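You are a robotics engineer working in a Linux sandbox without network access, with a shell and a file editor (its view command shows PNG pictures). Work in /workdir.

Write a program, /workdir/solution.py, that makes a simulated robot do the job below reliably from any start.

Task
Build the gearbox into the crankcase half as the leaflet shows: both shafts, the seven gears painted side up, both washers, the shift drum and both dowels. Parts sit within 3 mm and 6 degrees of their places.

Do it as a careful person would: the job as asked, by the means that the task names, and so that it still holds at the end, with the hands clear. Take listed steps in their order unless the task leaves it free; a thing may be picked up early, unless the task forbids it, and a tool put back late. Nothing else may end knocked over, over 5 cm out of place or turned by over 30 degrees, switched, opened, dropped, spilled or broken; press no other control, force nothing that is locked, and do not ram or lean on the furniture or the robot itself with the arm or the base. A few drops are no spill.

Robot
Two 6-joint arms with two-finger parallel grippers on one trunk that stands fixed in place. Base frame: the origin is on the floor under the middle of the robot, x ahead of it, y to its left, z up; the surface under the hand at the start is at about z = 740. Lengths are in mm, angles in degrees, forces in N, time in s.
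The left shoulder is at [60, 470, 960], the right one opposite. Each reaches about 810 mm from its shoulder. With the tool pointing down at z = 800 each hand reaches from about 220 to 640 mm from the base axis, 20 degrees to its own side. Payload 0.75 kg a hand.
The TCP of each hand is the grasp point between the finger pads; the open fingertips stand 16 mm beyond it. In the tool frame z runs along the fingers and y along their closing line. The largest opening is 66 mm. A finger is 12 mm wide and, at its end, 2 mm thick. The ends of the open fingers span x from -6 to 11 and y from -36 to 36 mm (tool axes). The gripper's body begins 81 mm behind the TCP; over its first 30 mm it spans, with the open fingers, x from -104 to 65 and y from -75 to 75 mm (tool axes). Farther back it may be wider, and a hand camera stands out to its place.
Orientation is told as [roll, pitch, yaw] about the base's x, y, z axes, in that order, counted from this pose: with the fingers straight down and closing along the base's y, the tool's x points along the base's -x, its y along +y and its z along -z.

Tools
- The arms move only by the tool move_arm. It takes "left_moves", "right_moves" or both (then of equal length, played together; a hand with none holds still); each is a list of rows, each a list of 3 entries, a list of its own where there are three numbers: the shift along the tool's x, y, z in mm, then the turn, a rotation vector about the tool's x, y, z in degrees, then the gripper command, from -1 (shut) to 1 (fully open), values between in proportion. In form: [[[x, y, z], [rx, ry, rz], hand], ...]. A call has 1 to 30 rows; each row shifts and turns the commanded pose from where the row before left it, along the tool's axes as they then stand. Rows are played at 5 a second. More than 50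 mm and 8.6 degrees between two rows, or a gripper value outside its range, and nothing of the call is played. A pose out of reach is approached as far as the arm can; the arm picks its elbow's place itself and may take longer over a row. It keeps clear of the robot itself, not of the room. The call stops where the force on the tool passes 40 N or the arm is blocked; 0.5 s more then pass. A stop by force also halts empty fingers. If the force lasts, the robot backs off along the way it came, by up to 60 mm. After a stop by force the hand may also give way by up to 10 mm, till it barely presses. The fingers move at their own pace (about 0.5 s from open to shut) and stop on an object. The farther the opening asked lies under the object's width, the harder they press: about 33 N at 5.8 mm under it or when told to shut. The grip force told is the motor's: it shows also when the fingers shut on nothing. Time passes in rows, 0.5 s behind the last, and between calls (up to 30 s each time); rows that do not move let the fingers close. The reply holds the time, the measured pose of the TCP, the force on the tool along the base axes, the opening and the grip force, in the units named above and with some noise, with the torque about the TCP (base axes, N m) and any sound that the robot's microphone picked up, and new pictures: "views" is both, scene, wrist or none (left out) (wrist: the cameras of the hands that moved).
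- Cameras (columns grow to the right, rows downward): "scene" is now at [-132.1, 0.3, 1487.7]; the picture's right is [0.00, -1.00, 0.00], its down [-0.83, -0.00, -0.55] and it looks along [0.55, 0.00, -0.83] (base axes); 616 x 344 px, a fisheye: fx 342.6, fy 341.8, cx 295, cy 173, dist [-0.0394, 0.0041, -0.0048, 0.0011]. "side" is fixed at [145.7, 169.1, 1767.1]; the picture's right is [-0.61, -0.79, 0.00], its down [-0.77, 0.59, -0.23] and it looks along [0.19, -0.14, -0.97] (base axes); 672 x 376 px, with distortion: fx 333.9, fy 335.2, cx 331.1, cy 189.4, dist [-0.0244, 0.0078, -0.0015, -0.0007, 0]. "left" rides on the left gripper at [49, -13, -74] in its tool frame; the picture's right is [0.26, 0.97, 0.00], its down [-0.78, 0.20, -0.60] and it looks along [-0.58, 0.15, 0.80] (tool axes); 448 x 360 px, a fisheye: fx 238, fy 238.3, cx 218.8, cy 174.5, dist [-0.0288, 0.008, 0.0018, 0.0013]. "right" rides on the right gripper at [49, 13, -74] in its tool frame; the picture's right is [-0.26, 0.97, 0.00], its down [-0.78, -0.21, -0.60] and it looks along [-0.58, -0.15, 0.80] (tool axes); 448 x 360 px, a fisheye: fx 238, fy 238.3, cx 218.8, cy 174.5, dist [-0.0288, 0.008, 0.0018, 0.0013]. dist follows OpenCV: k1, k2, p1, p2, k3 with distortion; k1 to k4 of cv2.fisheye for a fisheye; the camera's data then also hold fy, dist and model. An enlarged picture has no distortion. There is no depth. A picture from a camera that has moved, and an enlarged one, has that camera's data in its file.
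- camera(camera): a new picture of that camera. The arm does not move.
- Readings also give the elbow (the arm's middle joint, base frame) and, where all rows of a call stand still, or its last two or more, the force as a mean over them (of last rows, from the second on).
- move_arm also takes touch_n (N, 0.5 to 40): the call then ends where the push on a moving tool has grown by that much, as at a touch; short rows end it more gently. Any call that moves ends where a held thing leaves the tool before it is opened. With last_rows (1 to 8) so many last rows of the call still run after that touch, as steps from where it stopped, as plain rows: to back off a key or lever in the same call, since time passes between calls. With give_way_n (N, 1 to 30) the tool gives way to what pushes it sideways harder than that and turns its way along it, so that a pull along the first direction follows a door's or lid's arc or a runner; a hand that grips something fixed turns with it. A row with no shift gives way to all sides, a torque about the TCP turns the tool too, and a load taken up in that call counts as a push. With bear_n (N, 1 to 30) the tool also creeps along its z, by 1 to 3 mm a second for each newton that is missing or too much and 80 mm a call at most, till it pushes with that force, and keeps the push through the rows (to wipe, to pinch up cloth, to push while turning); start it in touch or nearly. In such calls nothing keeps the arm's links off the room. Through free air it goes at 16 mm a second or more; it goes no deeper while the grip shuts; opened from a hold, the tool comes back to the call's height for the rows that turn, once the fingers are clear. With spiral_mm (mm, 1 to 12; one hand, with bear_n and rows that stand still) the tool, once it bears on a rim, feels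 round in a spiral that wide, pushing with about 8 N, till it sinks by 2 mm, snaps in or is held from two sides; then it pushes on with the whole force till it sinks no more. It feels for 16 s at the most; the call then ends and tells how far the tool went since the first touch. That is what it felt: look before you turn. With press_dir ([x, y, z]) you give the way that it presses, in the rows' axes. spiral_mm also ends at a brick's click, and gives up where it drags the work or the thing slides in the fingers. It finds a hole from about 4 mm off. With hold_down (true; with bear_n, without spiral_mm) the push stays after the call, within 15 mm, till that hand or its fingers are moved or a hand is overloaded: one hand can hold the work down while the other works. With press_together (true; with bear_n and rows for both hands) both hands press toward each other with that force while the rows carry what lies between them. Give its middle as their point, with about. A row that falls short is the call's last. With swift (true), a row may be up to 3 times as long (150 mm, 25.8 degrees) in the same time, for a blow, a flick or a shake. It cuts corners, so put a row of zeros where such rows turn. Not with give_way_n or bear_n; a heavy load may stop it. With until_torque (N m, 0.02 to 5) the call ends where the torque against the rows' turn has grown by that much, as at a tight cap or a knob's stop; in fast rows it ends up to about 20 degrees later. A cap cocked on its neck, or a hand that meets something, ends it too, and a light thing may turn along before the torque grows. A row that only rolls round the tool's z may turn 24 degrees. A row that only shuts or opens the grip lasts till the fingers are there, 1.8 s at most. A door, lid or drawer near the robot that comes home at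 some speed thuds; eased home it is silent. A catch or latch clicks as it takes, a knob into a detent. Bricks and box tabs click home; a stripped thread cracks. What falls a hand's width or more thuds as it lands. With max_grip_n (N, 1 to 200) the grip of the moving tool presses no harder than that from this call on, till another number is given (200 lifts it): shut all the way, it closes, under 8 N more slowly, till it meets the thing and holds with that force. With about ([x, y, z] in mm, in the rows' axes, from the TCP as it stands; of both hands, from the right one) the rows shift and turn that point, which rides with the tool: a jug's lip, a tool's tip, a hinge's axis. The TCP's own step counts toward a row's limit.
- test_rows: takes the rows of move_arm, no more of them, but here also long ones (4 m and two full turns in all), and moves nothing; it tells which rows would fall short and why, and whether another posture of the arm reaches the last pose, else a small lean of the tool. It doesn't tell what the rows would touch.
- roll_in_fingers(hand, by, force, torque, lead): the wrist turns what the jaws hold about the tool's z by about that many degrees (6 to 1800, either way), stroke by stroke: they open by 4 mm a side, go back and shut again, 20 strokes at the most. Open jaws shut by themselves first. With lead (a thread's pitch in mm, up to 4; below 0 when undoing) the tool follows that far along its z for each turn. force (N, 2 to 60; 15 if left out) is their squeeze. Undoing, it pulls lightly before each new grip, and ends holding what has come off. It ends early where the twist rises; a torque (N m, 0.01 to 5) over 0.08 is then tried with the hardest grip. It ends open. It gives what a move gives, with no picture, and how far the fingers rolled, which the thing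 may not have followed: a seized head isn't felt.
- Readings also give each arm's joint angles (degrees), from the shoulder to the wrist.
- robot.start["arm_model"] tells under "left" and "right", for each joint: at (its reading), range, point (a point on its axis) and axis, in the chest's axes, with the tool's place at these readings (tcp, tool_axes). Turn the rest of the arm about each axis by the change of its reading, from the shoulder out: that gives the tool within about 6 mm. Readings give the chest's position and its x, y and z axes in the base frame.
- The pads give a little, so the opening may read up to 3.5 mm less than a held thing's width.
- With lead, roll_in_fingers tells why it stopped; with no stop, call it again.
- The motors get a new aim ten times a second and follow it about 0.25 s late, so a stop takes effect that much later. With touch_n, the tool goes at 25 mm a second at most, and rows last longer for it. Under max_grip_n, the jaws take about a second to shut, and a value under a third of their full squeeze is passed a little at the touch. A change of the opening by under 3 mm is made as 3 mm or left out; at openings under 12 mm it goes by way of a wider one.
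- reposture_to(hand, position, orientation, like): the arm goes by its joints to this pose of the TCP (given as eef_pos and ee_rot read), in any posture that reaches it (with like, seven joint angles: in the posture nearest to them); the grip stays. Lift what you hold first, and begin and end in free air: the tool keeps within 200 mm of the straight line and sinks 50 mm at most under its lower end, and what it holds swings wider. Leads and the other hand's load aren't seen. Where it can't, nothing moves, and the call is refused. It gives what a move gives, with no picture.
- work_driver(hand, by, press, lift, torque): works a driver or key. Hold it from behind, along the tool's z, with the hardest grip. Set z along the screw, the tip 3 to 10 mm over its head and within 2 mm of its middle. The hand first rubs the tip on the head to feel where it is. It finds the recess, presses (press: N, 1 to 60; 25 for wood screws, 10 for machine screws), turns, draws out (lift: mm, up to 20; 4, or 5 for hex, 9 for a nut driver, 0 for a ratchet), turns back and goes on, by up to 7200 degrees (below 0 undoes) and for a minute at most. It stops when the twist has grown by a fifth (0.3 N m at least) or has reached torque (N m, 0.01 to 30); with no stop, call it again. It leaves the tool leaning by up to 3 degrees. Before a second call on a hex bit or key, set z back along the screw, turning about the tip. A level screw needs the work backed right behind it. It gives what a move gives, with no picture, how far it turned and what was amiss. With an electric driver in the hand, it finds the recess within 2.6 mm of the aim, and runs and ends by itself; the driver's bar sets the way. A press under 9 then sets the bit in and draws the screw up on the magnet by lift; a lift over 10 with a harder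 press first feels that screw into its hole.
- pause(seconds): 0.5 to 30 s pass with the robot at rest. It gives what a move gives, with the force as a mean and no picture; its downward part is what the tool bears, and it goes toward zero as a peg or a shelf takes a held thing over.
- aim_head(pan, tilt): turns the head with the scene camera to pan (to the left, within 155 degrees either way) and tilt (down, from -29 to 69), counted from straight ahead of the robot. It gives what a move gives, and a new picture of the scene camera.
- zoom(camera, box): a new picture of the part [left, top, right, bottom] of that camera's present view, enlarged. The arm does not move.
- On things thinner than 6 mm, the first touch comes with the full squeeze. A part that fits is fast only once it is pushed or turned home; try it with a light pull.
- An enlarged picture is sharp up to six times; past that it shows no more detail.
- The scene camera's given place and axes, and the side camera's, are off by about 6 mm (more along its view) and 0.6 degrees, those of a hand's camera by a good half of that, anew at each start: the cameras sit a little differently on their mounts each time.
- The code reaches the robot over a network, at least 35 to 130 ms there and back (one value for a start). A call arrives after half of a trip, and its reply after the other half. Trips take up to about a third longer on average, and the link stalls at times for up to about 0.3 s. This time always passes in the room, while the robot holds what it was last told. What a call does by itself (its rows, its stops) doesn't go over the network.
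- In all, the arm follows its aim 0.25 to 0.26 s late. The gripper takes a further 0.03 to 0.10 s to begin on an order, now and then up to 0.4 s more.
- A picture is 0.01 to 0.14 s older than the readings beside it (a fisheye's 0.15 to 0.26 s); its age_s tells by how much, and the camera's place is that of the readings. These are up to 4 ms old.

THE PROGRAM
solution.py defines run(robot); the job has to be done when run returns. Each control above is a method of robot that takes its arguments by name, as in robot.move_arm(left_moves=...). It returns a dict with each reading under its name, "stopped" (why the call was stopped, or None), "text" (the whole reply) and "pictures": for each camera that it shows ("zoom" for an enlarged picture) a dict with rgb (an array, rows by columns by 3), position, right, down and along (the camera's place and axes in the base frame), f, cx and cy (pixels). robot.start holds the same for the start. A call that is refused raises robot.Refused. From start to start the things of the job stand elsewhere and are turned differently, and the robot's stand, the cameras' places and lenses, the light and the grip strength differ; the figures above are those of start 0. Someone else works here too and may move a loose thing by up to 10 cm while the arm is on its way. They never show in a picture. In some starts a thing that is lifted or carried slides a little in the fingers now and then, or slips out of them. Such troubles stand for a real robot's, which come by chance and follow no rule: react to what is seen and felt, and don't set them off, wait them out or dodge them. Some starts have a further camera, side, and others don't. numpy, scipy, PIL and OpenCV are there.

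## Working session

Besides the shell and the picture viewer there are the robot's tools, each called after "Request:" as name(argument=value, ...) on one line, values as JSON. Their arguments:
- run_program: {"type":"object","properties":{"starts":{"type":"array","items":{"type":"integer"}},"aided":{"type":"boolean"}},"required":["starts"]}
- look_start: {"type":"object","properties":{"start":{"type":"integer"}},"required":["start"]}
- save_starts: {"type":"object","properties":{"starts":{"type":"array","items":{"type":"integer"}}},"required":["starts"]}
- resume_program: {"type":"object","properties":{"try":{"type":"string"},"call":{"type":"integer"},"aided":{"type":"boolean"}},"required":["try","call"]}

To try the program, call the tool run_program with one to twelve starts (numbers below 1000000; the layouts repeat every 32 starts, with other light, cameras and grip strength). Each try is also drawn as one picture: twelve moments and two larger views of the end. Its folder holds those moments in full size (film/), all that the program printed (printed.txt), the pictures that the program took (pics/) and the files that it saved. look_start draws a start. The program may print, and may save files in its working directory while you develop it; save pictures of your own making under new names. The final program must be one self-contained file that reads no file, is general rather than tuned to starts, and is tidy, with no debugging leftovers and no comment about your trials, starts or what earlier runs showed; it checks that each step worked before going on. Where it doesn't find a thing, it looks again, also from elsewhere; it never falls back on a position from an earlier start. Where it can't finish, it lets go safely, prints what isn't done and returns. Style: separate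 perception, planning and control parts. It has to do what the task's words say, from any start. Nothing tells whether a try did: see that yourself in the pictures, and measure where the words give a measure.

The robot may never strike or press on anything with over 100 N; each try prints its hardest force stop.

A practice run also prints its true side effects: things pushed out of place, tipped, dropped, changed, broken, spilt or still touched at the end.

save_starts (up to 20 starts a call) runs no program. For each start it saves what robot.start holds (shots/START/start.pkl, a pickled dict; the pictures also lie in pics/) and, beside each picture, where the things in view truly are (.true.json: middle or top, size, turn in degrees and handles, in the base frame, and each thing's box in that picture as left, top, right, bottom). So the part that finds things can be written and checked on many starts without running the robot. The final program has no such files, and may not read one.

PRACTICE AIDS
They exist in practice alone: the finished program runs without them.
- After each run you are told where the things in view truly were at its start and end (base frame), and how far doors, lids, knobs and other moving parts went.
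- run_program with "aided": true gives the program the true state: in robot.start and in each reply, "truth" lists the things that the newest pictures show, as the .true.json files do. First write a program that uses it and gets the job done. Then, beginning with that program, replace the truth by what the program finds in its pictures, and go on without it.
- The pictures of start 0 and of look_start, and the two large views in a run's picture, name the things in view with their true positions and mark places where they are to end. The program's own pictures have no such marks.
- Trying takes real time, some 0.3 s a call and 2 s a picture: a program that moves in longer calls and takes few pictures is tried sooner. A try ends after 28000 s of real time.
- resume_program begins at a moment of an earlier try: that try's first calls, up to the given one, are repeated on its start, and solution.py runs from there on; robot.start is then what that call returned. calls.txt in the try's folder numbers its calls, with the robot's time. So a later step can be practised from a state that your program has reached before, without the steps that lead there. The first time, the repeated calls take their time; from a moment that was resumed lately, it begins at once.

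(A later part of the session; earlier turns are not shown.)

```bash
cd /workdir; cat src/50_control.py
```

```text
# ======================================================================================
# Control
# ======================================================================================

class Trouble(Exception):
    """A step did not work out."""


class Halted(Trouble):
    """The robot ended a move before its last row."""


class Lost(Trouble):
    """The part is not where it should be."""


class Misheld(Trouble):
    """The part cannot be fitted as it sits in the fingers."""


class Hopeless(Trouble):
    """Another try would change nothing."""


class Arm:
    """One arm. It brings the true tool where it is wanted, though the joints are soft and stick.

    A joint rests at its command less a lead: its sag, its friction against the way it moves,
    and a bias, which is measured in free air."""
    SAG = np.array([0, 1.1, 0.57, 3.3, 2.5, 0])
    FRICTION = np.array([0.14, 0.42, 0.24, 0.12, 0.15, 0.16])
    FRICTION_BY_LOAD = np.array([0, 0.45, 0, 0, 0, 0])

    def __init__(self, robot, hand):
        self.robot, self.hand = robot, hand
        self.take(robot.start)
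        self.command, self.bias, self.side = self.q, np.zeros(6), np.zeros(6)
        self.opening = OPEN
        self.held_width, self.payload = None, 0.0
        self.balance = np.ones(3)
        self.stated_mount = self.reading.inverse() @ stated_pose(robot.start["pictures"][hand])
        self.model = ArmModel(hand, Pose(), self.stated_mount)

    def take(self, reply):
        R = Rotation.from_euler("xyz", reply[self.hand + "_ee_rot"], degrees=True).as_matrix()
        self.reading = Pose(reply[self.hand + "_eef_pos"], R @ FINGERS_DOWN)
        self.q = inverse(self.hand, self.reading)
        self.angles = list(reply[self.hand + "_joint angles"])
        self.width = reply[self.hand + "_width"]
        self.force = np.array(reply[self.hand + "_wrist_force"])

    @property
    def tool(self):
        return self.model.tool(self.q)

    def lead(self, q, side):
        tool, axes, pivots = forward(self.hand, q)
        load = np.zeros(6)
        for place, weight, borne_by in [(pivots[2], 1.0, 2), (pivots[4], 1.0, 4), (tool.along(-90), 1.2, 6)]:
            load[:borne_by] += weight / 1000 * (np.cross(UP, place - pivots) * axes).sum(1)[:borne_by]
        burden = self.payload * (np.cross(UP, tool.p - pivots) * axes).sum(1) * RAD / JOINT_STIFFNESS
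        return self.bias - self.SAG * load - burden + side * (self.FRICTION + self.FRICTION_BY_LOAD * np.abs(load))

    def anchor(self):
        """Makes the present pose the commanded one, for where the robot has chosen its own."""
        self.take(self.robot.pause(seconds=0.5))
        turn_angles = Rotation.from_matrix(self.reading.R @ FINGERS_DOWN).as_euler("xyz", degrees=True)
        self.command, self.side, self.bias = self.q, np.zeros(6), np.zeros(6)
        try:
            self.take(self.robot.reposture_to(hand=self.hand, position=self.reading.p.tolist(),
                                              orientation=turn_angles.tolist(), like=self.angles))
        except self.robot.Refused:
            pass

    def play_rows(self, steps, **options):
        grip = float(np.clip(2 * self.opening / OPEN - 1, -1, 1))
        rows = [[step.p.tolist(), turn_vector(step.R).tolist(), grip] for step in steps]
        reply = self.robot.move_arm(**{self.hand + "_moves": rows}, **options)
        self.take(reply)
        return reply

    def check_hold(self):
        if self.held_width is not None and self.width < min(self.held_width - 5, self.held_width / 2):
            self.held_width, self.payload = None, 0.0
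            raise Lost("it left the fingers")

    def send(self, commands, **options):
        """Commands these postures, one row each."""
        for first in range(0, len(commands), 30):
            batch = commands[first:first + 30]
            poses = [forward(self.hand, q)[0] for q in [self.command] + batch]
            reply = self.play_rows([a.inverse() @ b for a, b in zip(poses, poses[1:])], **options)
            self.command = batch[-1]
            if reply["stopped"] or "out of reach" in reply["text"]:
                self.anchor()
                self.check_hold()
                raise Halted(reply["stopped"] or "a pose was out of reach")
            self.check_hold()

    def rows_between(self, start, end, pace):
        """Postures from one to another that lie near enough together to be rows."""
        count = 1
        while True:
            postures = np.linspace(start, end, count + 1)
            poses = [forward(self.hand, q)[0] for q in postures]
            steps = np.array([a.change_to(b) for a, b in zip(poses, poses[1:])])
            excess = max(norm(steps[:, :3], axis=1).max() / pace, norm(steps[:, 3:], axis=1).max() / 8)
            if excess <= 1:
                return list(postures[1:])
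            count = max(count + 1, int(count * excess))

    def follow(self, postures, pace=40.0, still=0, push=None):
        """Goes through these postures. Without a push on the commands it is taken to be in free air."""
        commands, before = [self.command], self.q
        extra = np.zeros(6) if push is None else push
        if np.abs(postures[-1] - self.q).max() > 15:
            self.bias *= 0.3
        for q in postures:
            side = np.clip((q - before) / 0.04, -1, 1)
            if abs(side[1] - self.side[1]) > 0.7 and abs(side[1]) == 1:
                commands += self.rows_between(commands[-1], before + self.lead(before, side) + extra, 40)
            commands += self.rows_between(commands[-1], q + self.lead(q, side) + extra, pace)
            before, self.side = q, side
        self.send(commands[1:] + commands[-1:] * still)
        if push is None:
            self.bias += 0.55 * np.abs(self.side) * np.clip(before - self.q, -1, 1)

    def correction(self, aim, point, height_matters, leeway, trifle=0.0):
        """The joints' change that brings a point of the tool to where the aim has it.

        A turn within the leeway is left. The shoulder sticks most, so it is not raised by a
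        trifle; the other joints make up for it."""
        tool = self.tool
        miss = np.concatenate([aim.apply(point) - tool.apply(point), turn_vector(aim.R @ tool.R.T)])
        miss[3:] *= np.clip(1 - leeway / (norm(miss[3:]) + 1e-6), 0, 1)
        weights = np.array([10, 10, height_matters, 2.5, 2.5, 1.0])
        J = self.model.jacobian(self.q, tool.apply(point)) * weights[:, None]
        damping = np.full(6, 0.3)
        move = np.linalg.solve(J.T @ J + np.diag(damping), J.T @ (miss * weights))
        if -trifle < move[1] < trifle / 3:
            damping[1] = 1e6
            move = np.linalg.solve(J.T @ J + np.diag(damping), J.T @ (miss * weights))
        return move

    def miss(self, aim, point):
        return aim.apply(point) - self.tool.apply(point)

    def settle(self, aim, point, sideways, height, rounds=5):
        """Brings a point of the tool to where the aim has it, in free air."""
        for _ in range(rounds):
            miss = self.miss(aim, point)
            if norm(miss[:2]) < sideways and abs(miss[2]) < height and angle_between(aim.axis, self.tool.axis) < 1.0:
                break
            self.follow([self.q + self.correction(aim, point, 1.5 / height, 0.4, 0.4)], pace=25)

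    def slide(self, aim, point, step, force, near=0.7, play=0.0):
        """Takes a point of the tool straight up or down till it is near the aim, a step at a time.

        A sideways miss within the play is left, so that a hole or a shaft can guide the part.
        It gives up where it is stuck and pushes with this force. Returns the height that is left."""
        way, push, stuck = np.sign(self.miss(aim, point)[2]), 0.0, 0
        for _ in range(60):
            miss = self.miss(aim, point)
            left, pressure = way * miss[2], -way * (self.force[2] + self.payload)
            if left < near or (stuck > 1 and pressure > force) or pressure > force + 8 or stuck > 7:
                break
            rise = self.model.jacobian(self.q, self.tool.apply(point))[2]
            yielding = (rise**2 / JOINT_STIFFNESS).sum()
            stride = min(left, step, yielding * (4 if pressure > force - 2 else 16))
            excused = miss * [1, 1, 0] * min(1, play / (norm(miss[:2]) + 1e-6))
            goal = aim.raised(-way * (left - stride)).shifted(-excused)
            self.follow([self.q + self.correction(goal, point, 6, 1.2)], 8, push=way * push * rise / JOINT_STIFFNESS)
            lag = stride - (left - way * self.miss(aim, point)[2])
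            stuck = stuck + 1 if lag > 0.6 * stride else 0
            push = max(-1.0, push + 0.6 * lag / yielding + 0.8 * (stuck > 1))
        return way * self.miss(aim, point)[2]

    def feel_in(self, width, force):
        """Lets the robot bear down and feel round for a hole."""
        reply = self.play_rows([Pose()], bear_n=force, spiral_mm=width, press_dir=(-UP @ self.tool.R).tolist())
        trace("felt", self.tool.p, [line for line in reply["text"].split("\n") if not line.startswith(("left", "right", "chest", "head"))])
        self.anchor()
        trace("anchored", self.tool.p)
        self.check_hold()

    def ease(self):
        """Takes the push off."""
        self.follow([self.q], push=np.zeros(6))

    def go_straight(self, goal, pace=25.0):
        postures = straight(self.model, self.tool, goal, 12)
        if postures is None:
            raise Trouble("the way is out of reach")
        self.follow(postures, pace)

    def rise(self, height):
        self.go_straight(lifted(self.model, self.tool, self.tool.p[2] + height) or self.tool)

    def grip(self, opening, force=200):
        self.opening, self.held_width, self.payload = opening, None, 0.0
        self.send([self.command] * 2, max_grip_n=force)

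    def picture(self, box=None):
        """A view from the hand's camera, placed by the arm's model."""
        if box is None:
            picture = self.robot.camera(camera=self.hand)["pictures"][self.hand]
        else:
            picture = self.robot.zoom(camera=self.hand, box=box)["pictures"]["zoom"]
        self.reading = stated_pose(picture) @ self.stated_mount.inverse()
        self.q = inverse(self.hand, self.reading)
        return View(picture, self.model.camera(self.q), self.balance)
```

```bash
cd /workdir; cat src/60_job.py
```

```text
# ======================================================================================
# The job: looking round the workplace, and fitting the parts
# ======================================================================================

class Workplace:
    """The arms, the bench and the parts. It moves the arms about and keeps track of the parts."""

    def __init__(self, robot):
        self.robot = robot
        self.arms = {hand: Arm(robot, hand) for hand in SIDES}
        self.parts = gearbox()
        self.working = None
        self.snags = np.zeros((0, 3))
        self.bench = self.scene = self.scene_balance = None

    def relief(self, *without):
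        """The bench with all parts but these, and with the places where the fingers have met something."""
        return self.bench.with_parts([part for part in self.parts if part not in without]).with_points(self.snags)

    def missing(self):
        return [part for part in self.parts if part.pose is None]

    def set_up(self):
        """Finds the crankcase, the leaflet and the parts, and learns where the arms truly are."""
        for arm in self.arms.values():
            arm.anchor()
            arm.follow([PARKED])
        base = self.find_bench()
        for arm in self.arms.values():
            arm.model = ArmModel(arm.hand, base, arm.stated_mount)
        unseen = self.scan_scene(self.mat_places(), False)
        for arm in self.arms.values():
            self.calibrate(arm)
        self.comb(unseen, 6, False)
        self.comb(self.mat_places(), 10, True)

    def find_bench(self):
        """Places the scene camera and the fixed things. Returns the base frame in the bench frame."""
        for pan, tilt in ((0, 52), (8, 46), (-8, 58)):
            picture = self.robot.aim_head(pan=pan, tilt=tilt)["pictures"]["scene"]
            base = find_case(View(picture, stated_pose(picture))).pose.inverse()
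            self.scene = View(picture, base @ stated_pose(picture))
            zoomed = self.robot.zoom(camera="scene", box=box_round(self.scene, CASE_EDGES.points, 60))
            close = View(zoomed["pictures"]["zoom"], self.scene.pose)
            fit = locate_camera([close], stiffness(10, 10, 15, 0.7, 0.7, 0.7))
            trace("case", fit.matched, fit.expected, base.inverse().p)
            if fit.share > 0.5:
                self.scene.pose = close.pose = fit.pose
                self.scene_balance = white_balance(close)
                self.bench = Relief.of_bench(base)
                self.scene.blockers = [self.bench]
                leaflet = find_leaflet(self.scene)
                trace("leaflet", leaflet.share, leaflet.pose.p, leaflet.pose.R[:, 0])
                self.bench.add_leaflet(leaflet.pose)
                return base
        raise Trouble("the crankcase is not to be seen")

    def calibrate(self, arm):
        self.use(arm)
        for _ in range(12):
            self.travel(arm, survey_posture(arm.model, self.relief(), arm.q))
            view = self.look(arm)
            if len(arm.model.sightings) >= 7:
                arm.balance = arm.balance * white_balance(view)
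                return
        raise Trouble(f"the {arm.hand} hand's camera does not find the crankcase")

    def use(self, arm):
        """Parks the arm that has been working, unless it is this one."""
        if self.working not in (None, arm):
            self.travel(self.working, PARKED)
        if arm and arm is not self.working:
            arm.anchor()
        self.working = arm

    def travel(self, arm, q, part=None, held=None):
        points = gripper_points(arm.width)[::3]
        if part:
            points = np.vstack([points, held.apply(part.shape.hull)])
        postures = route(arm.model, self.relief(part), arm.q, q, points, bool(part))
        if postures is None:
            raise Trouble("there is no free way")
        arm.follow(postures, pace=15 if part else 45, still=2)

    def look(self, arm, part=None):
        """A picture from the hand's camera. Where the crankcase shows in it, the arm learns from it."""
        view = arm.picture()
        view.blockers = [Fingers(arm.tool, arm.width), *self.parts]
        doubt = arm.model.doubt(arm.q)
        loose = stiffness(20, 20, 20, 5, 5, 5)
        if np.sqrt(np.diag(doubt)[3:]).max() > 0.4:
            fit = search_camera(view, loose)
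        else:
            fit = locate_camera([view], np.linalg.inv(doubt))
            guess, view.pose = view.pose, fit.pose
            fit = locate_camera([view], loose, (2, 1.5))
            view.pose = guess
        trace("look", arm.hand, fit.matched, fit.expected, view.pose.change_to(fit.pose))
        if fit.matched > 50 and fit.share > 0.5:
            arm.model.learn(arm.q, fit)
        view.pose = arm.model.camera(arm.q)
        view.blockers = [Fingers(arm.tool, arm.width), self.bench, *(p for p in self.parts if p is not part)]
        return view

    def close_up(self, arm, view, points):
        points = points[view.framed(points)]
        if len(points) == 0:
            return view
        close = arm.picture(box_round(view, points, 40))
        close.blockers = view.blockers
        return close

    def mat_places(self):
        """Places all over the mat, at the height of a small part."""
        places = grid(np.arange(*MAT[:2], 10), np.arange(*MAT[2:], 10), [0])
        places[:, 2] = self.bench.height(places) + 12
        return places[places[:, 2] < RACK_Z + 14]

    def identify(self, views, wanted, tumbled):
        """Gives the missing parts the poses in which these views show them."""
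        for shape in (MAIN_SHAFT, COUNTERSHAFT, *GEARS.values(), DRUM, WASHER, DOWEL):
            parts = [part for part in self.missing() if part.shape is shape]
            if parts:
                poses = identify(views, self.bench, self.parts, shape, wanted, tumbled)[:len(parts)]
                for part, pose in zip(parts, poses):
                    part.pose = pose
                    trace("found", part.name, pose.p, pose.axis)

    def low_places(self, places):
        return self.bench.height(places, -2) < RACK_Z + 2

    def scan_scene(self, places, tumbled):
        """Looks for the missing parts with the scene camera. Returns the places that it cannot see."""
        self.use(None)
        views = []
        for corner in grid([-213, -10], [-360, -141, 79], [MAT_Z]):
            box = box_round(self.scene, corner + grid([0, 205], [0, 219], [0, 50]), 40)
            picture = self.robot.zoom(camera="scene", box=box)["pictures"]["zoom"]
            views.append(View(picture, self.scene.pose, self.scene_balance, [self.bench, *self.parts]))
        self.identify(views, self.low_places, tumbled)
        return places[~np.any([view.sees(places - UP * 10) for view in views], 0)]

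    def comb(self, places, looks, tumbled, wanted=None):
        """Looks at these places with the hands' cameras, till no part is missing."""
        for seed in range(looks):
            if not self.missing() or len(places) == 0:
                return
            near = norm(places[:, None, :2] - places[:, :2], axis=2) < 85
            near = near[near.sum(1).argmax()]
            target = places[near].mean(0)
            options = [(*lookout(arm.model, self.relief(), target, 250, seed), arm) for arm in self.arms.values()]
            _, q, arm = min(options, key=lambda option: option[0] + (option[2] is not self.working))
            trace("comb", target, len(places), near.sum(), _, arm.hand)
            if q is None:
                places = places[~near]
                continue
            self.use(arm)
            self.travel(arm, q)
            close = self.close_up(arm, self.look(arm), target + circle(12) * 105)
            self.identify([close], wanted or self.low_places, tumbled)
            places = places[~close.sees(places)]

    def find_again(self, part):
        """Looks for a part that is not where it was: near there first, and then everywhere."""
        last_seen = CASE_MIDDLE if part.last_seen is None else part.last_seen

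        def nearby(places):
            return (norm(places[:, :2] - last_seen[:2], axis=1) < 125) & (self.bench.height(places, -2) < RIM_Z + 1)

        places = grid(np.arange(*MAT[:2], 10), np.arange(*MAT[2:], 10), [0])
        places[:, 2] = self.bench.height(places) + 12
        self.comb(places[nearby(places)], 4, True, nearby)
        if part.pose is None:
            self.comb(self.scan_scene(self.mat_places(), True), 6, True)
        self.comb(self.mat_places(), 3, True)
        if part.pose is None:
            raise Hopeless("it is nowhere to be seen")

    def measure(self, arm, part):
        """Measures a loose part from close by. Tells whether it is there."""
        view = self.look(arm, part)
        first = measure_resting([view], part.shape, part.pose, 12)
        close = self.close_up(arm, view, first.pose.apply(part.shape.hull))
        fit = measure_resting([close], part.shape, first.pose, 1.5)
        trace("measure", part.name, first.matched, first.expected, fit.matched, fit.expected, round(likeness(close, part.shape, fit.pose), 2), fit.pose.p, fit.pose.axis, "moved", fit.pose.p - part.pose.p)
        show(part, close, fit.pose)
        there = merit(close, part.shape, fit) > 0.36
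        if there:
            part.pose = fit.pose
        return there

    def measure_held(self, arm, part, held):
        """The pose in the tool's frame of the part that the arm holds; None if it cannot be made out."""
        shape, part.pose = part.shape, arm.tool @ held
        view = self.look(arm, part)
        tool, guess = arm.tool, arm.tool @ held
        sunk = [guess.raised(-depth) for depth in ((0, 16, 32) if shape.length > 50 else (0,))]
        starts = [start for pose in sunk for start in slid_poses(view, shape, tool, pose, 9, range(-36, 37, 12))]
        rough = measure_held(view, shape, tool, guess, starts).pose
        close = self.close_up(arm, view, np.vstack([guess.apply(shape.hull), rough.apply(shape.hull)]))
        starts = [start for pose in (guess, rough) for start in slid_poses(close, shape, tool, pose, 2.5)]
        fit = measure_held(close, shape, tool, guess, starts)
        if fit.share < 0.7:
            slid = [guess.shifted(tool.R @ shift) for shift in grid([-5, 0, 5], [0], [-5, 0, 5])]
            slid += [guess.raised(-depth) for depth in range(10, 41, 5) if shape.length > 50]
            starts = [start for pose in slid for start in slid_poses(close, shape, tool, pose, 2.5, range(-24, 25, 12))]
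            fit = measure_held(close, shape, tool, guess, [fit.pose, *starts])
        if fit.share > 0.5:
            off_middle = tool.local(fit.pose.along(fit.pose.local(tool.apply(PINCH))[2]))[1]
            arm.model.fingers = arm.model.fingers.shifted([0, 0.6 * off_middle, 0])
        now = arm.tool.inverse() @ fit.pose
        trace("held", part.name, fit.matched, fit.expected, "shift", now.p - held.p, "turn", turn_vector(swing(held.axis, now.axis)), "w", arm.width)
        show(part, close, fit.pose, tool=tool, guess=guess, width=arm.width, balance=arm.balance)
        return now if fit.share > 0.25 else None

    def measure_seated(self, arm, part, seat):
        """Measures a part that was left in this seat. Tells whether it is there."""
        view = self.look(arm, part)
        close = self.close_up(arm, view, seat.pose.apply(part.shape.hull))
        fit = measure_seated([close], part.shape, seat)
        trace("seated", part.name, fit.matched, fit.expected, round(likeness(close, part.shape, fit.pose), 2), fit.pose.p - seat.pose.p, fit.pose.axis)
        show(part, close, fit.pose)
        part.pose = fit.pose
        return fit.share > 0.25


class Fitter:
    """Takes the parts up and fits them, one after the other."""
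    CARRIES, TROUBLES = 12, 6  # the most for one part

    def __init__(self, workplace):
        self.place = workplace
        self.parts = workplace.parts
        self.models = [arm.model for arm in workplace.arms.values()]

    def plan_for(self, part, seat, *without):
        return plan_carry(self.models, self.place.relief(part, *without), part.shape, part.pose, seat)

    def plan(self, part):
        """The next carry towards fitting this part, and what it moves: the part, or one that is in the way.

        Of two like parts, the handier one is taken."""
        loose = [p for p in self.parts if p.pose is not None and not p.fitted]
        plans = [(self.plan_for(twin, part.seat), twin) for twin in loose if twin.shape is part.shape]
        carry, twin = min(plans, key=lambda plan: cost_of(plan[0]))
        part.pose, twin.pose = twin.pose, part.pose
        if carry is None or carry.take.cost + carry.take.grasp.cost > 2.5:
            near = sorted(loose, key=lambda other: norm((other.middle - part.middle)[:2]) - other.shape.length / 2)
            for other in [p for p in near if p is not part and norm(p.middle - part.middle) < 130][:3]:
                gain = min(cost_of(carry), 99) - cost_of(self.plan_for(part, part.seat, other))
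                clearing = gain > 2 and plan_clearing(self.models, self.place.relief(other), other, part.middle, gain - 1)
                if clearing:
                    trace("plan clearing", other.name, round(gain, 1), round(clearing.cost, 1), clearing.seat.pose.p)
                    return other, clearing
        if carry is None and len(self.place.snags):
            self.place.snags = self.place.snags[:0]
            return self.plan(part)
        if carry is None:
            raise Hopeless("there is no way to take it")
        trace("plan", part.name, carry.take.model.hand, round(carry.take.cost, 1), round(carry.leave.cost, 1), "lean", round(angle_between(carry.take.tool.axis, -UP)), round(angle_between(carry.leave.tool.axis, -UP)), carry.take.grasp.grip.height, carry.take.grasp.roll, "" if carry.seat is part.seat else ("via", carry.seat.pose.p))
        return part, carry

    def approach(self, arm, part, stance):
        """Brings the open hand over the part and measures it there. Returns the stance that suits it then."""
        arm.opening = OPEN
        for _ in range(3):
            over = stance.tool.raised(height_over_pinch(part.pose, stance.grasp) + HOVER)
            self.place.travel(arm, arm.model.joints(over))
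            if not self.place.measure(arm, part):
                raise Lost("it is not where it was seen")
            planned = stance.tool
            stance = pick_stance(arm.model, self.place.relief(part), part.pose, stance.grasp, planned)
            if stance is None:
                raise Trouble("it cannot be taken as planned")
            if norm(planned.change_to(stance.tool)[3:]) < 15:
                break
        return stance

    def take(self, arm, part, stance):
        """Grips the part and draws it out of what it stands in. Returns the grasp that came of it."""
        stance = self.approach(arm, part, stance)
        aim, grasp, top = stance.tool, stance.grasp, height_over_pinch(part.pose, stance.grasp)
        arm.opening = stance.opening
        arm.settle(aim.raised(top + 16), PINCH, 1.8, 6)
        if top > 12:
            arm.go_straight(aim.raised(10))
        arm.settle(aim.raised(6), PINCH, 0.9, 4)
        if grasp.grip.ledge is not None:
            left = arm.slide(aim.raised(-4), PINCH, 2.5, 6.5, 0.9) - 4
            arm.ease()
        else:
            left = arm.slide(aim, PINCH, 4, 6, 0.9)
        trace("at part", round(left, 1), arm.miss(aim, PINCH), arm.force)
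        if left > 4:
            tips = gripper_points(stance.opening)
            self.place.snags = np.vstack([self.place.snags, arm.tool.apply(tips[tips[:, 2] > FINGERTIP - 1])])
            raise Lost("the fingers met something on their way down")
        arm.grip(0)
        trace("gripped", arm.width, arm.miss(aim, PINCH), arm.force)
        if not -4 < arm.width - grasp.grip.width < 1.5:
            arm.grip(stance.opening)
            raise Lost("the fingers did not close on it")
        arm.held_width, arm.payload = arm.width, part.shape.weight
        self.place.snags = self.place.snags[:0]
        height = grasp.held.local(PINCH)[2]
        middle, axis = arm.tool.local(part.pose.along(height)), unit(part.pose.axis @ arm.tool.R * [1, 0, 1])
        held = Pose(middle * [1, 0, 1] - axis * height, swing(grasp.held.axis, axis) @ grasp.held.R)
        sunk = self.place.bench.height(part.pose.p) - part.pose.p[2]
        if sunk > 5:
            arm.slide(arm.tool.raised(sunk + 1), held.p, 6, 22, 1.5, 0.5)
        return Grasp(part.shape, grasp.grip, held)

    def bring(self, arm, part, grasp, stance, seat):
        """Carries the part over the seat and measures how it sits in the fingers.

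        Returns the stance that suits that."""
        relief = self.place.relief(part)
        if seat.carrier:
            top = seat.carrier.pose.along(seat.carrier.shape.length)
            seat = Seat(Pose((*top[:2], seat.pose.p[2])), seat.mouth, seat.carrier)
        for attempt in range(3):
            hover = 22 + 8 * (part.shape.length > 50) + 12 * (attempt == 2)
            over = stance.tool.raised(seat.mouth - (stance.tool @ grasp.held).p[2] + hover)
            self.place.travel(arm, arm.model.joints(over), part, grasp.held)
            held = self.place.measure_held(arm, part, grasp.held)
            if held is None:
                continue
            grasp.held = held
            planned, stance = stance.tool, seat_stance(arm.model, relief, seat, grasp, stance.tool)
            if stance is None:
                raise Misheld("it sits badly in the fingers")
            trace("replanned", round(stance.cost, 1), planned.change_to(stance.tool))
            if norm(planned.change_to(stance.tool)[3:]) < 8 or attempt == 2:
                return stance
        raise Misheld("it cannot be made out in the fingers")

    def insert(self, arm, stance, seat):
        """Lowers the part into its seat."""
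        aim, foot = stance.tool, stance.grasp.held.p
        depth = seat.mouth - aim.apply(foot)[2]
        arm.settle(aim.raised(depth + 11), foot, 2.0, 5)
        if seat.depth == 0:
            arm.settle(aim.raised(5), foot, 3, 3)
            arm.slide(aim.raised(-2), foot, 2.5, 7, 0.9, 1.5)
        else:
            arm.slide(aim.raised(depth + 3), foot, 3, 8, 1.5)
            arm.settle(aim.raised(depth + 3), foot, 1.0 if seat.carrier else 0.7, 3, 3)
            trace("over mouth", arm.miss(aim.raised(depth), foot))
            inside = aim.raised(max(0, depth - 6))
            left = arm.slide(inside, foot, 3, 7, 1.5, 0.4)
            trace("entered", round(left, 1), arm.miss(aim, foot), arm.force)
            if left > 2.5:
                arm.feel_in(3, 6)
                if arm.miss(inside, foot)[2] < -2.5:
                    raise Trouble("it does not find its way in")
            left = arm.slide(aim, foot, 12 if seat.carrier else 4, 11, 2 if seat.carrier else 1, 0.7)
            trace("down", round(left, 1), arm.miss(aim, foot), arm.force)
            if left > max(3.5, depth - 8):
                raise Trouble("it does not go in")
        if arm.force[2] + arm.payload > 7:
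            arm.ease()

    def let_go(self, arm, part, stance, seat):
        """Opens the hand, draws it off, and looks whether the part has stayed in its seat."""
        arm.grip(stance.opening)
        part.pose = seat.pose
        top = max(seat.mouth, seat.pose.apply(part.shape.hull)[:, 2].max())
        arm.rise(top - arm.tool.apply(PINCH)[2] + 25)
        arm.grip(OPEN)
        if seat is not part.seat:
            return
        if not self.place.measure_seated(arm, part, seat):
            raise Lost("it is not in its seat")
        part.fitted = part.pose.p[2] < seat.pose.p[2] + 3

    def deliver(self, arm, part, grasp, stance, seat):
        """Leaves the part that the arm holds in a seat."""
        for tries_left in (2, 1, 0):
            try:
                stance = self.bring(arm, part, grasp, stance, seat)
                self.insert(arm, stance, seat)
                break
            except Trouble as trouble:
                trace("TROUBLE holding", trouble)
                if arm.held_width is not None:
                    arm.rise(15)
                if arm.held_width is None or not tries_left or isinstance(trouble, Misheld):
                    raise
        self.let_go(arm, part, stance, seat)

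    def set_aside(self, arm, part, grasp):
        """Puts the part that the arm holds down in a free place, to be taken anew."""
        relief = self.place.relief(part)
        for lying in (False, True)[:1 + part.shape.slender]:
            options = [(seat_stance(arm.model, relief, seat, grasp), seat) for seat in spare_seats(relief, part.shape, lying)]
            stance, seat = min(options, key=lambda option: cost_of(option[0]), default=(None, None))
            if stance:
                self.place.travel(arm, arm.model.joints(stance.tool.raised(seat.depth + 22)), part, grasp.held)
                self.insert(arm, stance, seat)
                self.let_go(arm, part, stance, seat)
                return

    def carry(self, part, plan):
        """Carries out a plan. If it goes wrong, the hand is taken away empty, and a lost part is looked for."""
        arm = self.place.arms[plan.take.model.hand]
        try:
            self.place.use(arm)
            grasp = self.take(arm, part, plan.take)
            try:
                self.deliver(arm, part, grasp, plan.leave, plan.seat)
            finally:
                if arm.held_width is not None:
                    self.set_aside(arm, part, grasp)
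        except Trouble as trouble:
            if isinstance(trouble, (Lost, Halted)) or arm.held_width is not None:
                part.last_seen, part.pose = arm.tool.apply(PINCH), None
            self.withdraw(arm)
            raise

    def withdraw(self, arm):
        """Takes the hand up and away after a step that failed."""
        if arm.opening == 0:
            arm.grip(min(OPEN, arm.width + 8))
        arm.rise(max(20, TRAVEL_Z + FINGERTIP - arm.tool.p[2]))
        arm.grip(OPEN)

    def install(self, part):
        """Tries till the part is seen in its seat. Tells whether it is."""
        troubles = 0
        for _ in range(self.CARRIES):
            try:
                for lost in self.place.missing():
                    if lost is part or lost.last_seen is not None:
                        self.place.find_again(lost)
                if not part.fitted:
                    self.carry(*self.plan(part))
            except Trouble as trouble:
                print(f"{part.name}: {trouble}")
                trace("TROUBLE", part.name, trouble)
                troubles += self.TROUBLES if isinstance(trouble, Hopeless) else 1
            if part.fitted or troubles >= self.TROUBLES:
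                break
        return part.fitted


def main(robot):
    workplace = Workplace(robot)
    try:
        workplace.set_up()
        fitter = Fitter(workplace)
        for part in workplace.parts:
            if not fitter.install(part):
                break
        workplace.use(None)
    except Trouble as trouble:
        print(f"Stopped: {trouble}")
    undone = [part.name for part in workplace.parts if not part.fitted]
    print("Not fitted: " + ", ".join(undone) if undone else "The gearbox is built.")
```

```bash
cd /workdir; ls runs; cat dev/mk.sh dev/t.sh dev/rec.py dev/base.py; for d in runs/020_*; do echo "== $d"; cat $d/printed.txt | head -20; done
```

```text
003_start0
004_start0
005_start0
005_start32
006_start0
007_start0
008_start0
009_start0
010_start0
011_start0
012_start0
012_start1
012_start32
013_start0
013_start18
013_start28
013_start6
014_start0
014_start20
014_start24
014_start30
014_start4
014_start8
015_start10
015_start11
015_start12
015_start13
015_start14
015_start16
015_start17
015_start2
015_start25
015_start26
015_start3
015_start4
016_start0
016_start18
016_start2
016_start22
016_start24
016_start7
017_start33
017_start38
017_start40
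017_start49
017_start51
020_start37
020_start42
020_start44
020_start53
020_start61
020_start63
021_start1
021_start13
021_start3
021_start8
#!/bin/bash
cd /workdir; cat src/*.py dev/rec.py "$@" > solution.py; python3 -m py_compile solution.py && python3 -m pyflakes solution.py 2>/dev/null | head
#!/bin/bash
# t.sh run start [lo hi]
awk -v lo=${3:-0} -v hi=${4:-99999} '$1+0>=lo && $1+0<=hi' /workdir/runs/$1_start$2/trace.txt | grep -v "  move" | grep -v " look " | cut -c1-${W:-190}
# ---- development only: records all calls, so that a try can be replayed offline ----
import pickle as _pickle, time as _time, traceback as _tb
np.set_printoptions(linewidth=200, suppress=True, precision=2)
_TRACE = open('trace.txt', 'w')
def _strip(r):
    r = dict(r)
    r['pictures'] = {n: {k: v for k, v in p.items() if k != 'rgb'} for n, p in r.get('pictures', {}).items()}
    return r
class Recorder:
    def __init__(s, robot):
        s._r = robot; s.start = robot.start; s.Refused = robot.Refused
        s.log = [('start', {}, _strip(robot.start))]; s.notes = []; s.truth = {}; s.t0 = _time.time()
        s._truth(robot.start)
    def _truth(s, r):
        if r.get('truth'): s.truth = r['truth']
    def __getattr__(s, name):
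        def call(**k):
            try: r = getattr(s._r, name)(**k)
            except s.Refused as e:
                s.log.append((name, k, {'refused': str(e)})); trace('REFUSED', name, e); raise
            s.log.append((name, k, _strip(r))); s._truth(r)
            if r.get('stopped'): trace('STOPPED', r['stopped'])
            return r
        return call
    def note(s, *a): s.notes.append((len(s.log) - 1,) + a)
    def save(s): _pickle.dump((s.log, s.notes), open('log.pkl', 'wb'))
REC = None
def trace(*a):
    print(f'{len(REC.log)-1:4d}', *a, file=_TRACE); _TRACE.flush()
def run(robot):
    global REC
    REC = Recorder(robot)
    try: main(REC)
    except Exception: print(_tb.format_exc()[-1500:]); trace(_tb.format_exc())
    finally: REC.save(); print('calls', len(REC.log), 'real', round(_time.time() - REC.t0), 'cpu', round(_time.process_time()))
def show(part, view, pose, **k):
    k = {a: (b.p, b.R) if isinstance(b, Pose) else b for a, b in k.items()}
    REC.note('fit', part.name, view.pose.p, view.pose.R, pose.p, pose.R, k, view.project(visible_edges(part.shape, view, pose).points))
def true_poses(job, truth):
    T = {t['name']: np.array(t['centre']) for t in truth}
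    O = T['main shaft'] * [1,1,0] + [-85.0, 188.8, 0]
    left = list(truth)
    for part in job.parts:
        key = {'gear': part.name.replace(' gear', ' marked gear'), 'washer': 'thrust washer', 'dowel': 'case dowel'}.get(part.name.split()[-1], part.name)
        c = [t for t in left if t['name'] == key]
        if not c: trace('no truth', part.name); continue
        t = max(c, key=lambda t: t['centre'][1]); left.remove(t)
        part.pose = Pose([*(np.array(t['centre']) - O)[:2], t['foot_top_z'][0]])
    return O
_follow = Arm.follow
def follow(s, postures, *a, **k):
    try: _follow(s, postures, *a, **k)
    finally: trace('    move', len(postures), s.tool.p, 'miss', s.model.tool(postures[-1]).p - s.tool.p, 'F', s.force, 'lead', s.command - s.q, 'w', s.width)
Arm.follow = follow
== runs/020_start37
The gearbox is built.
calls 602 real 783 cpu 124
== runs/020_start42
blue gear: it left the fingers
blue gear: it is nowhere to be seen
Not fitted: blue gear, white gear, orange gear, purple gear, countershaft's washer, main shaft's washer, shift drum, left dowel, right dowel
calls 344 real 477 cpu 73
== runs/020_start44
red gear: the fingers did not close on it
shift drum: stopped in row 6 (right hand): the force on the tool passed its limit at 40 N (the readings are from after the stop); the commanded pose is now the measured one
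shift drum: it is nowhere to be seen
Not fitted: shift drum, left dowel, right dowel
calls 576 real 818 cpu 151
== runs/020_start53
countershaft's washer: it is not where it was seen
main shaft's washer: the fingers did not close on it
The gearbox is built.
calls 692 real 903 cpu 158
== runs/020_start61
main shaft: it sits badly in the fingers
countershaft's washer: stopped in row 4 (right hand): the held thing left the tool; the commanded pose is now the measured one
countershaft's washer: it is nowhere to be seen
Not fitted: countershaft's washer, main shaft's washer, shift drum, left dowel, right dowel
calls 536 real 794 cpu 135
== runs/020_start63
The gearbox is built.
calls 606 real 789 cpu 142
```

```bash
cd /workdir; cat dev/dd.py dev/d2.py dev/d3.py dev/drop1.py
```

```text
"""drop data"""
exec(open('/workdir/dev/fd.py').read())
def drops(pat='021'):
    out=[]
    for d in sorted(sum((glob.glob(f'/workdir/runs/{p}_*') for p in pat.split(',')),[])):
        log,notes=load(d); views=[]
        for n in notes:
            if n[1]=='dview': views.append(n)
            if n[1]=='dtruth':
                _,_,name,t,O,last,known,bp,bR=n
                out.append(dict(run=d[-10:].split('start')[1],call=n[0],name=name,t=t,mid=None if t is None else np.array(t['centre'])-O,last=last,known=known,base=Pose(bp,bR),log=log,vn=views)); views=[]
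    return out
def scene_of(D):
    bench=Relief.of_bench(D['base']); parts=gearbox(); K={k[0]:k for k in D['known']}
    for p in parts:
        if p.name in K: p.pose=Pose(K[p.name][1],K[p.name][2]); p.fitted=K[p.name][3]
    part=[p for p in parts if p.name==D['name']][0]; views=[]
    for _,_,_,kind,call,p,R,bal,tool in D['vn']:
        views.append(View(picture(D['log'],call),Pose(p,R),bal,[Fingers(Pose(tool[0],tool[1]),tool[2]),bench,*parts]))
    return bench,parts,part,views
def crop(v,m,r,label,S=220):
    c=v.project(m); r=r*v.scale(m); M=np.array([[S/2/r,0,S/2-c[0]*S/2/r],[0,S/2/r,S/2-c[1]*S/2/r]])
    im=np.clip(cv2.warpAffine(v.rgb,M,(S,S),flags=cv2.INTER_CUBIC),0,255).astype(np.uint8); cv2.putText(im,label,(3,14),0,0.45,(255,255,0),1); return im
exec(open('/workdir/dev/dd.py').read())
from multiprocessing import Pool
ALL=[D for D in drops(os.environ.get('RUNS','021')) if D['t'] is not None and D['mid'][2]>700 and (D['run'],D['call']) not in [('3',1203),('13',1618)]]
pat=sys.argv[1] if len(sys.argv)>1 else '.'
def odd(D): return D['t']['tilt']>3 and not ('washer' in D['name'] and D['t']['tilt']>177) or D['mid'][2]>757
ALL=[D for D in ALL if re.search(pat,f"{D['run']}:{D['call']} {D['name']} t{D['t']['tilt']}") and odd(D)]
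def one(k):
    global trace
    D=ALL[k]; bench,parts,part,views=scene_of(D); out=f"{D['run']}:{D['call']} {D['name'][:12]:12} t{D['t']['tilt']} {D['mid'].round()}"; ims=[]
    for v in views[:2]:
        seen=[]
        def trace(*a):
            if 'sighting' in a[0]: seen.append(a[1:])
        t0=time.time(); wanted=lambda p:(norm(p[:,:2]-D['last'][:2],axis=1)<125)&(bench.height(p,-2)<RIM_Z+1)
        identify([v],bench,parts,part.shape,wanted,True)
        mid=lambda s:s[1]+s[2]*part.shape.length/2
        good=[s for s in seen if norm(mid(s)-D['mid'])<7]; bad=[s for s in seen if norm(mid(s)-D['mid'])>=7]
        out+=' | '
        if good: s=good[0]; out+=f"{s[0]:.2f} e{norm(mid(s)-D['mid']):.1f} t{angle_between(s[2],UP):.0f}"
        else: out+='MISS'
        if bad: s=bad[0]; out+=f" (F{s[0]:.2f} {mid(s).round()} t{angle_between(s[2],UP):.0f})"
        out+=f" {time.time()-t0:.0f}s"
        if seen: s=seen[0]; ims.append(draw(v,part.shape,Pose(s[1],swing(UP,s[2])),f"{D['run']}:{D['call']} {s[0]}",200))
    return out,ims
with Pool(2) as P:
    I=[]
    for o,ims in P.imap(one,range(len(ALL))): print(re.sub(r'\[\s*','[',re.sub(r'\.?\s+',' ',o)),flush=True); I+=ims
if I: montage(I,8,'d2.png')
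exec(open('/workdir/dev/dd.py').read())
ims=[]
for D in drops():
    if D['t'] is None or D['mid'][2]<700 or not re.search(sys.argv[1],f"{D['run']}:{D['call']} {D['name']} t{D['t']['tilt']}"): continue
    bench,parts,part,views=scene_of(D); sh=part.shape; relief=bench.with_parts(parts)
    R=np.eye(3) if D['t']['tilt']<90 or sh is WASHER else about_y(180)
    pose=Pose(D['mid']-R@sh.middle,R)
    for v in views:
        fit=measure_resting([v],sh,pose,2); pose2=fit.pose
        eye=pose2.local(v.pose.p); hsv=sample(v.hsv,v.project(pose2.apply(sh.marks)))
        print(D['run'],D['call'],D['name'],'low',lowered(relief,sh,R,D['mid'][None])[0][0,2].round(1),pose2.p,'m',fit.matched,fit.expected,'like %.2f'%likeness(v,sh,pose2),'hsv',np.median(hsv,0),'scale %.1f'%v.scale(pose.p))
        ims.append(draw(v,sh,pose2,f"{D['run']}:{D['call']}",300))
montage(ims,6,'d3.png')
# practice only: lets parts go on their way, and records where they land
_rng = None
_state = dict(mode=None, rows=None, dropped=False)
_send = Arm.send
def _let_fall(arm):
    w = arm.held_width; arm.opening = w + 4.5
    _send_raw(arm, [arm.command] * 3); arm.opening = 0; _state['dropped'] = True; _state['mode'] = None
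    arm.held_width = w; _send(arm, [arm.command] * 4)
def _send_raw(arm, commands):
    w, arm.held_width = arm.held_width, None
    try: _send(arm, commands)
    finally: arm.held_width = w
def send(arm, commands, **options):
    mode = _state['mode']
    if arm.held_width is None or mode is None: return _send(arm, commands, **options)
    if mode[0] == 'way' and len(commands) > 8:
        k = max(1, int(mode[1] * (len(commands) - 2)))
        _send(arm, commands[:k]); trace('DROP way', mode, arm.tool.p); _let_fall(arm); return _send(arm, commands[k:])
    if mode[0] == 'hover' and _state.get('travelled'):
        if _state['rows'] <= 0: trace('DROP hover', mode, arm.tool.p); _let_fall(arm)
        _state['rows'] -= 1
    if len(commands) > 8: _state['travelled'] = True
    return _send(arm, commands, **options)
Arm.send = send
_picture = Arm.picture
def picture(arm, box=None):
    view = _picture(arm, box); view.call, view.arm = len(REC.log) - 1, arm
    return view
Arm.picture = picture
def _key(part): return {'gear': part.name.replace(' gear', ' marked gear'), 'washer': 'thrust washer', 'dowel': 'case dowel'}.get(part.name.split()[-1], part.name)
def _note_view(place, part, view, kind):
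    REC.note('dview', part.name, kind, view.call, view.pose.p, view.pose.R, view.arm.balance if view.arm else place.scene_balance,
             (view.arm.tool.p, view.arm.tool.R, view.arm.width) if view.arm else None)
def survey(place, part, O):
    """pictures of a dropped part, and its truth"""
    def truth():
        c = [t for t in REC.truth if t['name'] == _key(part) and all(p.pose is None or norm(np.array(t['centre']) - O - p.middle) > 8 for p in place.parts if p.shape is part.shape)]
        return c[0] if c else None
    t = None
    for target, dist in ((part.last_seen * [1, 1, 0] + [0, 0, 775], 250), (None, 220), (None, 150)):
        if target is None:
            if t is None:
                place.use(None); REC.camera(camera='scene'); t = truth()
            if t is None: break
            target = np.array(t['centre']) - O
        options = [(*lookout(arm.model, place.relief(), target, dist, int(_rng.integers(1000))), arm) for arm in place.arms.values()]
        _, q, arm = min(options, key=lambda option: option[0] + 3 * (option[2] is not place.working))
        if q is None: continue
        place.use(arm); place.travel(arm, q)
        view = place.look(arm); t = truth() or t
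        close = place.close_up(arm, view, target + circle(12) * (105 if dist > 200 else 45)); _note_view(place, part, close, dist)
    REC.note('dtruth', part.name, t, O, part.last_seen, [(p.name, p.pose.p, p.pose.R, p.fitted) for p in place.parts if p.pose is not None], place.bench_base.p, place.bench_base.R)
    trace('LANDED', part.name, None if t is None else ((np.array(t['centre']) - O).round(), t['tilt'], t['foot_top_z']), 'from', part.last_seen.round())
    return t
def main(robot):
    global _rng
    place = Workplace(robot); _rng = np.random.default_rng(int(abs(robot.start['left_eef_pos'][0]) * 1000))
    T = {t['name']: np.array(t['centre']) for t in robot.start['truth']}
    fb = place.find_bench
    def find_bench():
        place.bench_base = fb(); return place.bench_base
    place.find_bench = find_bench
    place.set_up(); fitter = Fitter(place)
    O = T['main shaft'] * [1, 1, 0] + [-85.0, 188.8, 0] if 'main shaft' in T else T['countershaft'] * [1, 1, 0] + [-35, 238.8, 0]
    for part in place.parts:
        for k in range(0 if part.shape.length > 100 else 2):
            if part.pose is None: break
            u = _rng.random(); _state.update(dropped=False, travelled=False, rows=int(_rng.integers(0, 3)))
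            _state['mode'] = ('way', _rng.uniform(0.1, 0.7)) if u < 0.4 else ('way', _rng.uniform(0.7, 1)) if u < 0.75 else ('hover',)
            try: fitter.carry(*fitter.plan(part))
            except Trouble as trouble: trace('T', trouble)
            _state['mode'] = None
            lost = [p for p in place.parts if p.pose is None and p.last_seen is not None and not getattr(p, 'gone', False)]
            if not _state['dropped'] or not lost: break
            p = lost[0]; t = survey(place, p, O)
            m = None if t is None else np.array(t['centre']) - O
            if t is not None and (t['tilt'] < 3 or (t['tilt'] > 177 and p.shape in (WASHER, DOWEL))):
                p.pose = Pose([*m[:2], t['foot_top_z'][0]])
                if p.seat.carrier and norm(m[:2] - p.seat.pose.p[:2]) < 3: p.fitted = True; break
                if p.seat.carrier and min(norm(m[:2] - b) for b in (MAIN_BEARING, COUNTER_BEARING)) < 3: trace('WRONG SHAFT')
            else:
                p.gone = True; p.last_seen = None
                if t is not None:
                    place.bench.fill(circle(16) * max(p.shape.radius, p.shape.length / 2) * 0.8 + m, max(t['foot_top_z'][1] - 3, float(place.bench.height(m))))
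                if p is part: break
        if getattr(part, 'gone', False) or not (part.fitted or fitter.install(part)):
            trace('SKIP', part.name); part.gone = True; part.last_seen = None
            if part.shape.length > 100: break
            for later in place.parts[place.parts.index(part) + 1:]:
                if part.seat.carrier and later.seat.carrier is part.seat.carrier:
                    later.seat = Seat(later.seat.pose.raised(-15.25), later.seat.mouth, later.seat.carrier)
```

```bash
cd /workdir; awk '$1+0>=470 && $1+0<=505' runs/020_start61/trace.txt | cut -c1-200; cat dev/slips.py; python3 dev/slips.py 020; python3 dev/slips.py 017;  python3 dev/slips.py 016; python3 dev/slips.py 015
```

```text
 470     move 1 [ -2.17 -39.53 892.29] miss [ 0.48 -0.63 -3.95] F [-10.5 -11.   -3.2] lead [-0.3  -1.33 -0.33  0.09 -0.36 -0.29] w 25.9
 471     move 1 [ -1.09 -39.89 885.66] miss [-0.61 -0.25  2.82] F [-8.4 -8.3 -0.5] lead [-0.21 -0.83  0.35 -0.05 -0.52 -0.07] w 25.9
 471 over mouth [-0.56 -0.21 -0.32]
 472     move 1 [ -0.91 -39.95 881.46] miss [-0.35  0.    1.2 ] F [4.7 5.1 2.5] lead [-0.05 -0.64 -0.04  0.04 -0.17 -0.04] w 25.9
 473     move 1 [ -0.64 -39.63 879.48] miss [-0.61 -0.38 -0.13] F [4.3 4.8 3.3] lead [-0.01 -0.59 -0.02  0.02 -0.15  0.09] w 25.9
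 473 entered 0.1 [ -1.05  -0.52 -17.14] [4.3 4.8 3.3]
 474     move 1 [ -0.61 -39.84 870.6 ] miss [-0.5  -0.05 -3.1 ] F [3.2 1.7 3.9] lead [-0.06 -0.21 -0.08  0.12 -0.27  0.02] w 25.9
 475     move 1 [ -0.79 -40.15 862.52] miss [-0.27  0.18 -0.18] F [5.1 5.9 6.8] lead [-0.    0.01 -0.76  0.02  0.56  0.04] w 25.9
 475 down 0.2 [-1.   -0.07 -0.2 ] [5.1 5.9 6.8]
 477 STOPPED stopped in row 4 (right hand): the held thing left the tool; the commanded pose is now the measured one
 479     move 4 [ -4.94 -44.37 877.41] miss [ 2.69  2.44 26.97] F [3.  2.5 3.7] lead [-0.   -0.41 -0.1  -0.02 -0.29 -0.01] w 32.0
 480     move 2 [ -6.01 -45.24 895.87] miss [1.07 0.86 1.54] F [-1.6 -1.7 -5.3] lead [-0.   -2.84 -0.83  0.01 -0.08 -0.02] w 32.0
 481 TROUBLE countershaft's washer stopped in row 4 (right hand): the held thing left the tool; the commanded pose is now the measured one
 481 comb [-43.  -60.  782.9] 488 225 0.15303802483582604 right
 482     move 1 [-42.82 -98.73 942.  ] miss [1.68 0.3  0.05] F [ 8.8  9.5 -0.1] lead [-0.3  -2.28 -0.74  0.38  0.33  0.41] w 65.9
 483 look right 215 222 [ 0.53 -0.2  -0.34  0.05  0.13  0.01]
 484     sighting 0.31 [ -67.78 -106.02  807.67] [-0.57 -0.06  0.82]
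 484     sighting 0.31 [ -63.17 -109.93  806.42] [ 0.05 -0.52  0.85]
 484 comb [ 27.45  12.27 788.09] 216 132 0.8162521316210876 right
 485     move 1 [-17.63 -46.   964.62] miss [-0.22 -0.28 -0.52] F [12.9 10.9  0.4] lead [ 0.12 -2.39 -0.41  0.11  0.03  0.19] w 65.9
 486 look right 367 379 [-0.05 -0.56 -0.33  0.13 -0.01 -0.  ]
 487 comb [ 38.41 -46.96 779.61] 116 92 0.3213787392677959 right
 488     move 1 [  4.91 -85.12 973.65] miss [ 1.42  0.7  -0.98] F [-10.7  -9.2  -2.5] lead [-0.13  0.01 -1.42 -0.22  0.41 -0.18] w 65.9
 489 look right 320 320 [-0.38 -1.15 -0.5   0.21 -0.08  0.02]
 490     sighting 0.3 [ -64.05 -106.83  808.24] [-0.49  0.3   0.82]
 490 comb [ 29.11 -39.86 780.  ] 87 71 0.29745405979860423 right
 491     move 3 [  3.89 -73.67 906.67] miss [-0.7   0.19 -1.56] F [2.2 2.  3.9] lead [ 0.05 -0.27 -0.4   0.04  0.03 -0.1 ] w 65.9
 492 look right 255 270 [-0.13  0.32  0.15  0.08 -0.07 -0.01]
 493     sighting 0.34 [ -66.69 -106.49  805.05] [-0.37 -0.03  0.93]
 493     sighting 0.33 [ -66.61 -106.41  805.28] [-0.36 -0.04  0.93]
 493     sighting 0.31 [ -61.99 -111.43  804.84] [-0.   -0.39  0.92]
 494     move 1 [-199.6  -562.13 1042.32] miss [-2.25  0.53  0.16] F [ 6.7 -0.2  2. ] lead [-0.06 -1.27 -0.   -0.25  0.52  0.03] w 65.9
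 500 comb [103.53 -40.   754.52] 288 98 0.8606443410938288 left
 503     move 1 [ 59.    -9.3  939.32] miss [-0.14 -3.13 -4.16] F [-11.9  13.   -2.4] lead [ 0.41  0.18 -1.28 -0.44 -0.39  0.23] w 65.9
 504 look left 299 313 [-0.85 -0.26  0.35  0.03 -0.12  0.04]
 505 comb [ 75.67 102.22 760.44] 192 45 0.15601133466629216 left
import sys; sys.path.insert(0,'/workdir/dev')
from off import *
for d in sorted(sum((glob.glob('/workdir/runs/'+p+'*') for p in sys.argv[1:]),[])):
    if not os.path.exists(d+'/log.pkl'): continue
    log,notes=pickle.load(open(d+'/log.pkl','rb')); hold={}; n=0; out=[]
    for i,(name,k,r) in enumerate(log):
        if 'left_width' not in r: continue
        for h in ('left','right'):
            w=r[h+'_width']; rows=k.get(h+'_moves')
            if rows:
                if rows[-1][2]<-0.99 and h not in hold and w>2: hold[h]=(w,r['time_s'],r[h+'_eef_pos'],i); n+=1; continue
                if rows[-1][2]>-0.99 and h in hold: del hold[h]
            if h in hold and (abs(w-hold[h][0])>0.45 or 'left the tool' in (r.get('stopped') or '')):
                out.append(f"   hold#{n} call {i} {h} w0 {hold[h][0]} w {w} grip {r[h+'_grip_force']} dt {r['time_s']-hold[h][1]:.1f} moved {np.array(r[h+'_eef_pos'])-hold[h][2]} {(r.get('stopped') or '')[:18]} {'THUD' if 'thud' in r['text'] else ''}")
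                hold[h]=(w,)+hold[h][1:]
                if w<2: del hold[h]
    print(d[-11:],n,'holds'); print('\n'.join(out))
020_start37 15 holds
   hold#6 call 270 left w0 35.5 w 35.0 grip 20.7 dt 23.2 moved [-128.4 -102.9   98.1]  
020_start42 8 holds
   hold#8 call 289 right w0 34.6 w 0.0 grip 17.6 dt 5.8 moved [116.1 -35.6 158.1] stopped in row 24  
020_start44 13 holds

020_start53 19 holds

020_start61 11 holds

020_start63 16 holds

017_start33 13 holds
   hold#13 call 492 right w0 26.1 w 25.3 grip 33.5 dt 15.9 moved [168.7 266.  154.4]  
   hold#13 call 493 right w0 25.3 w 0.0 grip 18.6 dt 17.3 moved [168.5 265.7 154.3] stopped in row 1 ( 
017_start38 12 holds
   hold#1 call 65 right w0 16.2 w 17.1 grip 1.3 dt 4.4 moved [ 0.7  0.2 14.4]  
   hold#1 call 66 right w0 17.1 w 16.1 grip 33.5 dt 5.5 moved [ 3.1 -1.6 20.5]  
   hold#6 call 284 left w0 34.3 w 0.0 grip 24.2 dt 9.9 moved [ 105.9 -228.6  165.6] stopped in row 8 ( THUD
   hold#10 call 399 left w0 39.5 w 0.0 grip 25.8 dt 3.0 moved [-0.6 -0.8 69.8] stopped in row 7 ( 
017_start40 18 holds

017_start49 16 holds

017_start51 14 holds

/016_start0 17 holds
   hold#4 call 158 left w0 48.2 w 0.0 grip 25.8 dt 2.5 moved [  0.1   1.1 137.8] stopped in row 7 ( 
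   hold#5 call 175 left w0 48.2 w 0.0 grip 22.5 dt 2.4 moved [ -0.3   0.6 109.7] stopped in row 6 ( 
   hold#7 call 220 left w0 41.5 w 0.0 grip 26.1 dt 2.2 moved [ -1.5   1.2 110.4] stopped in row 6 ( 
016_start18 14 holds
   hold#12 call 437 right w0 40.0 w 0.0 grip 18.5 dt 2.5 moved [ -1.6  -0.5 123.4] stopped in row 6 ( 
/016_start2 13 holds

016_start22 17 holds

016_start24 6 holds
   hold#6 call 248 left w0 34.5 w 0.0 grip 19.5 dt 3.1 moved [ 10.2 -18.7 168.5] stopped in row 10  THUD
/016_start7 14 holds

015_start10 0 holds

015_start11 0 holds

015_start12 0 holds

015_start13 0 holds

015_start14 0 holds

015_start16 0 holds

015_start17 0 holds

/015_start2 0 holds

015_start25 0 holds

015_start26 0 holds

/015_start3 0 holds

/015_start4 0 holds
```

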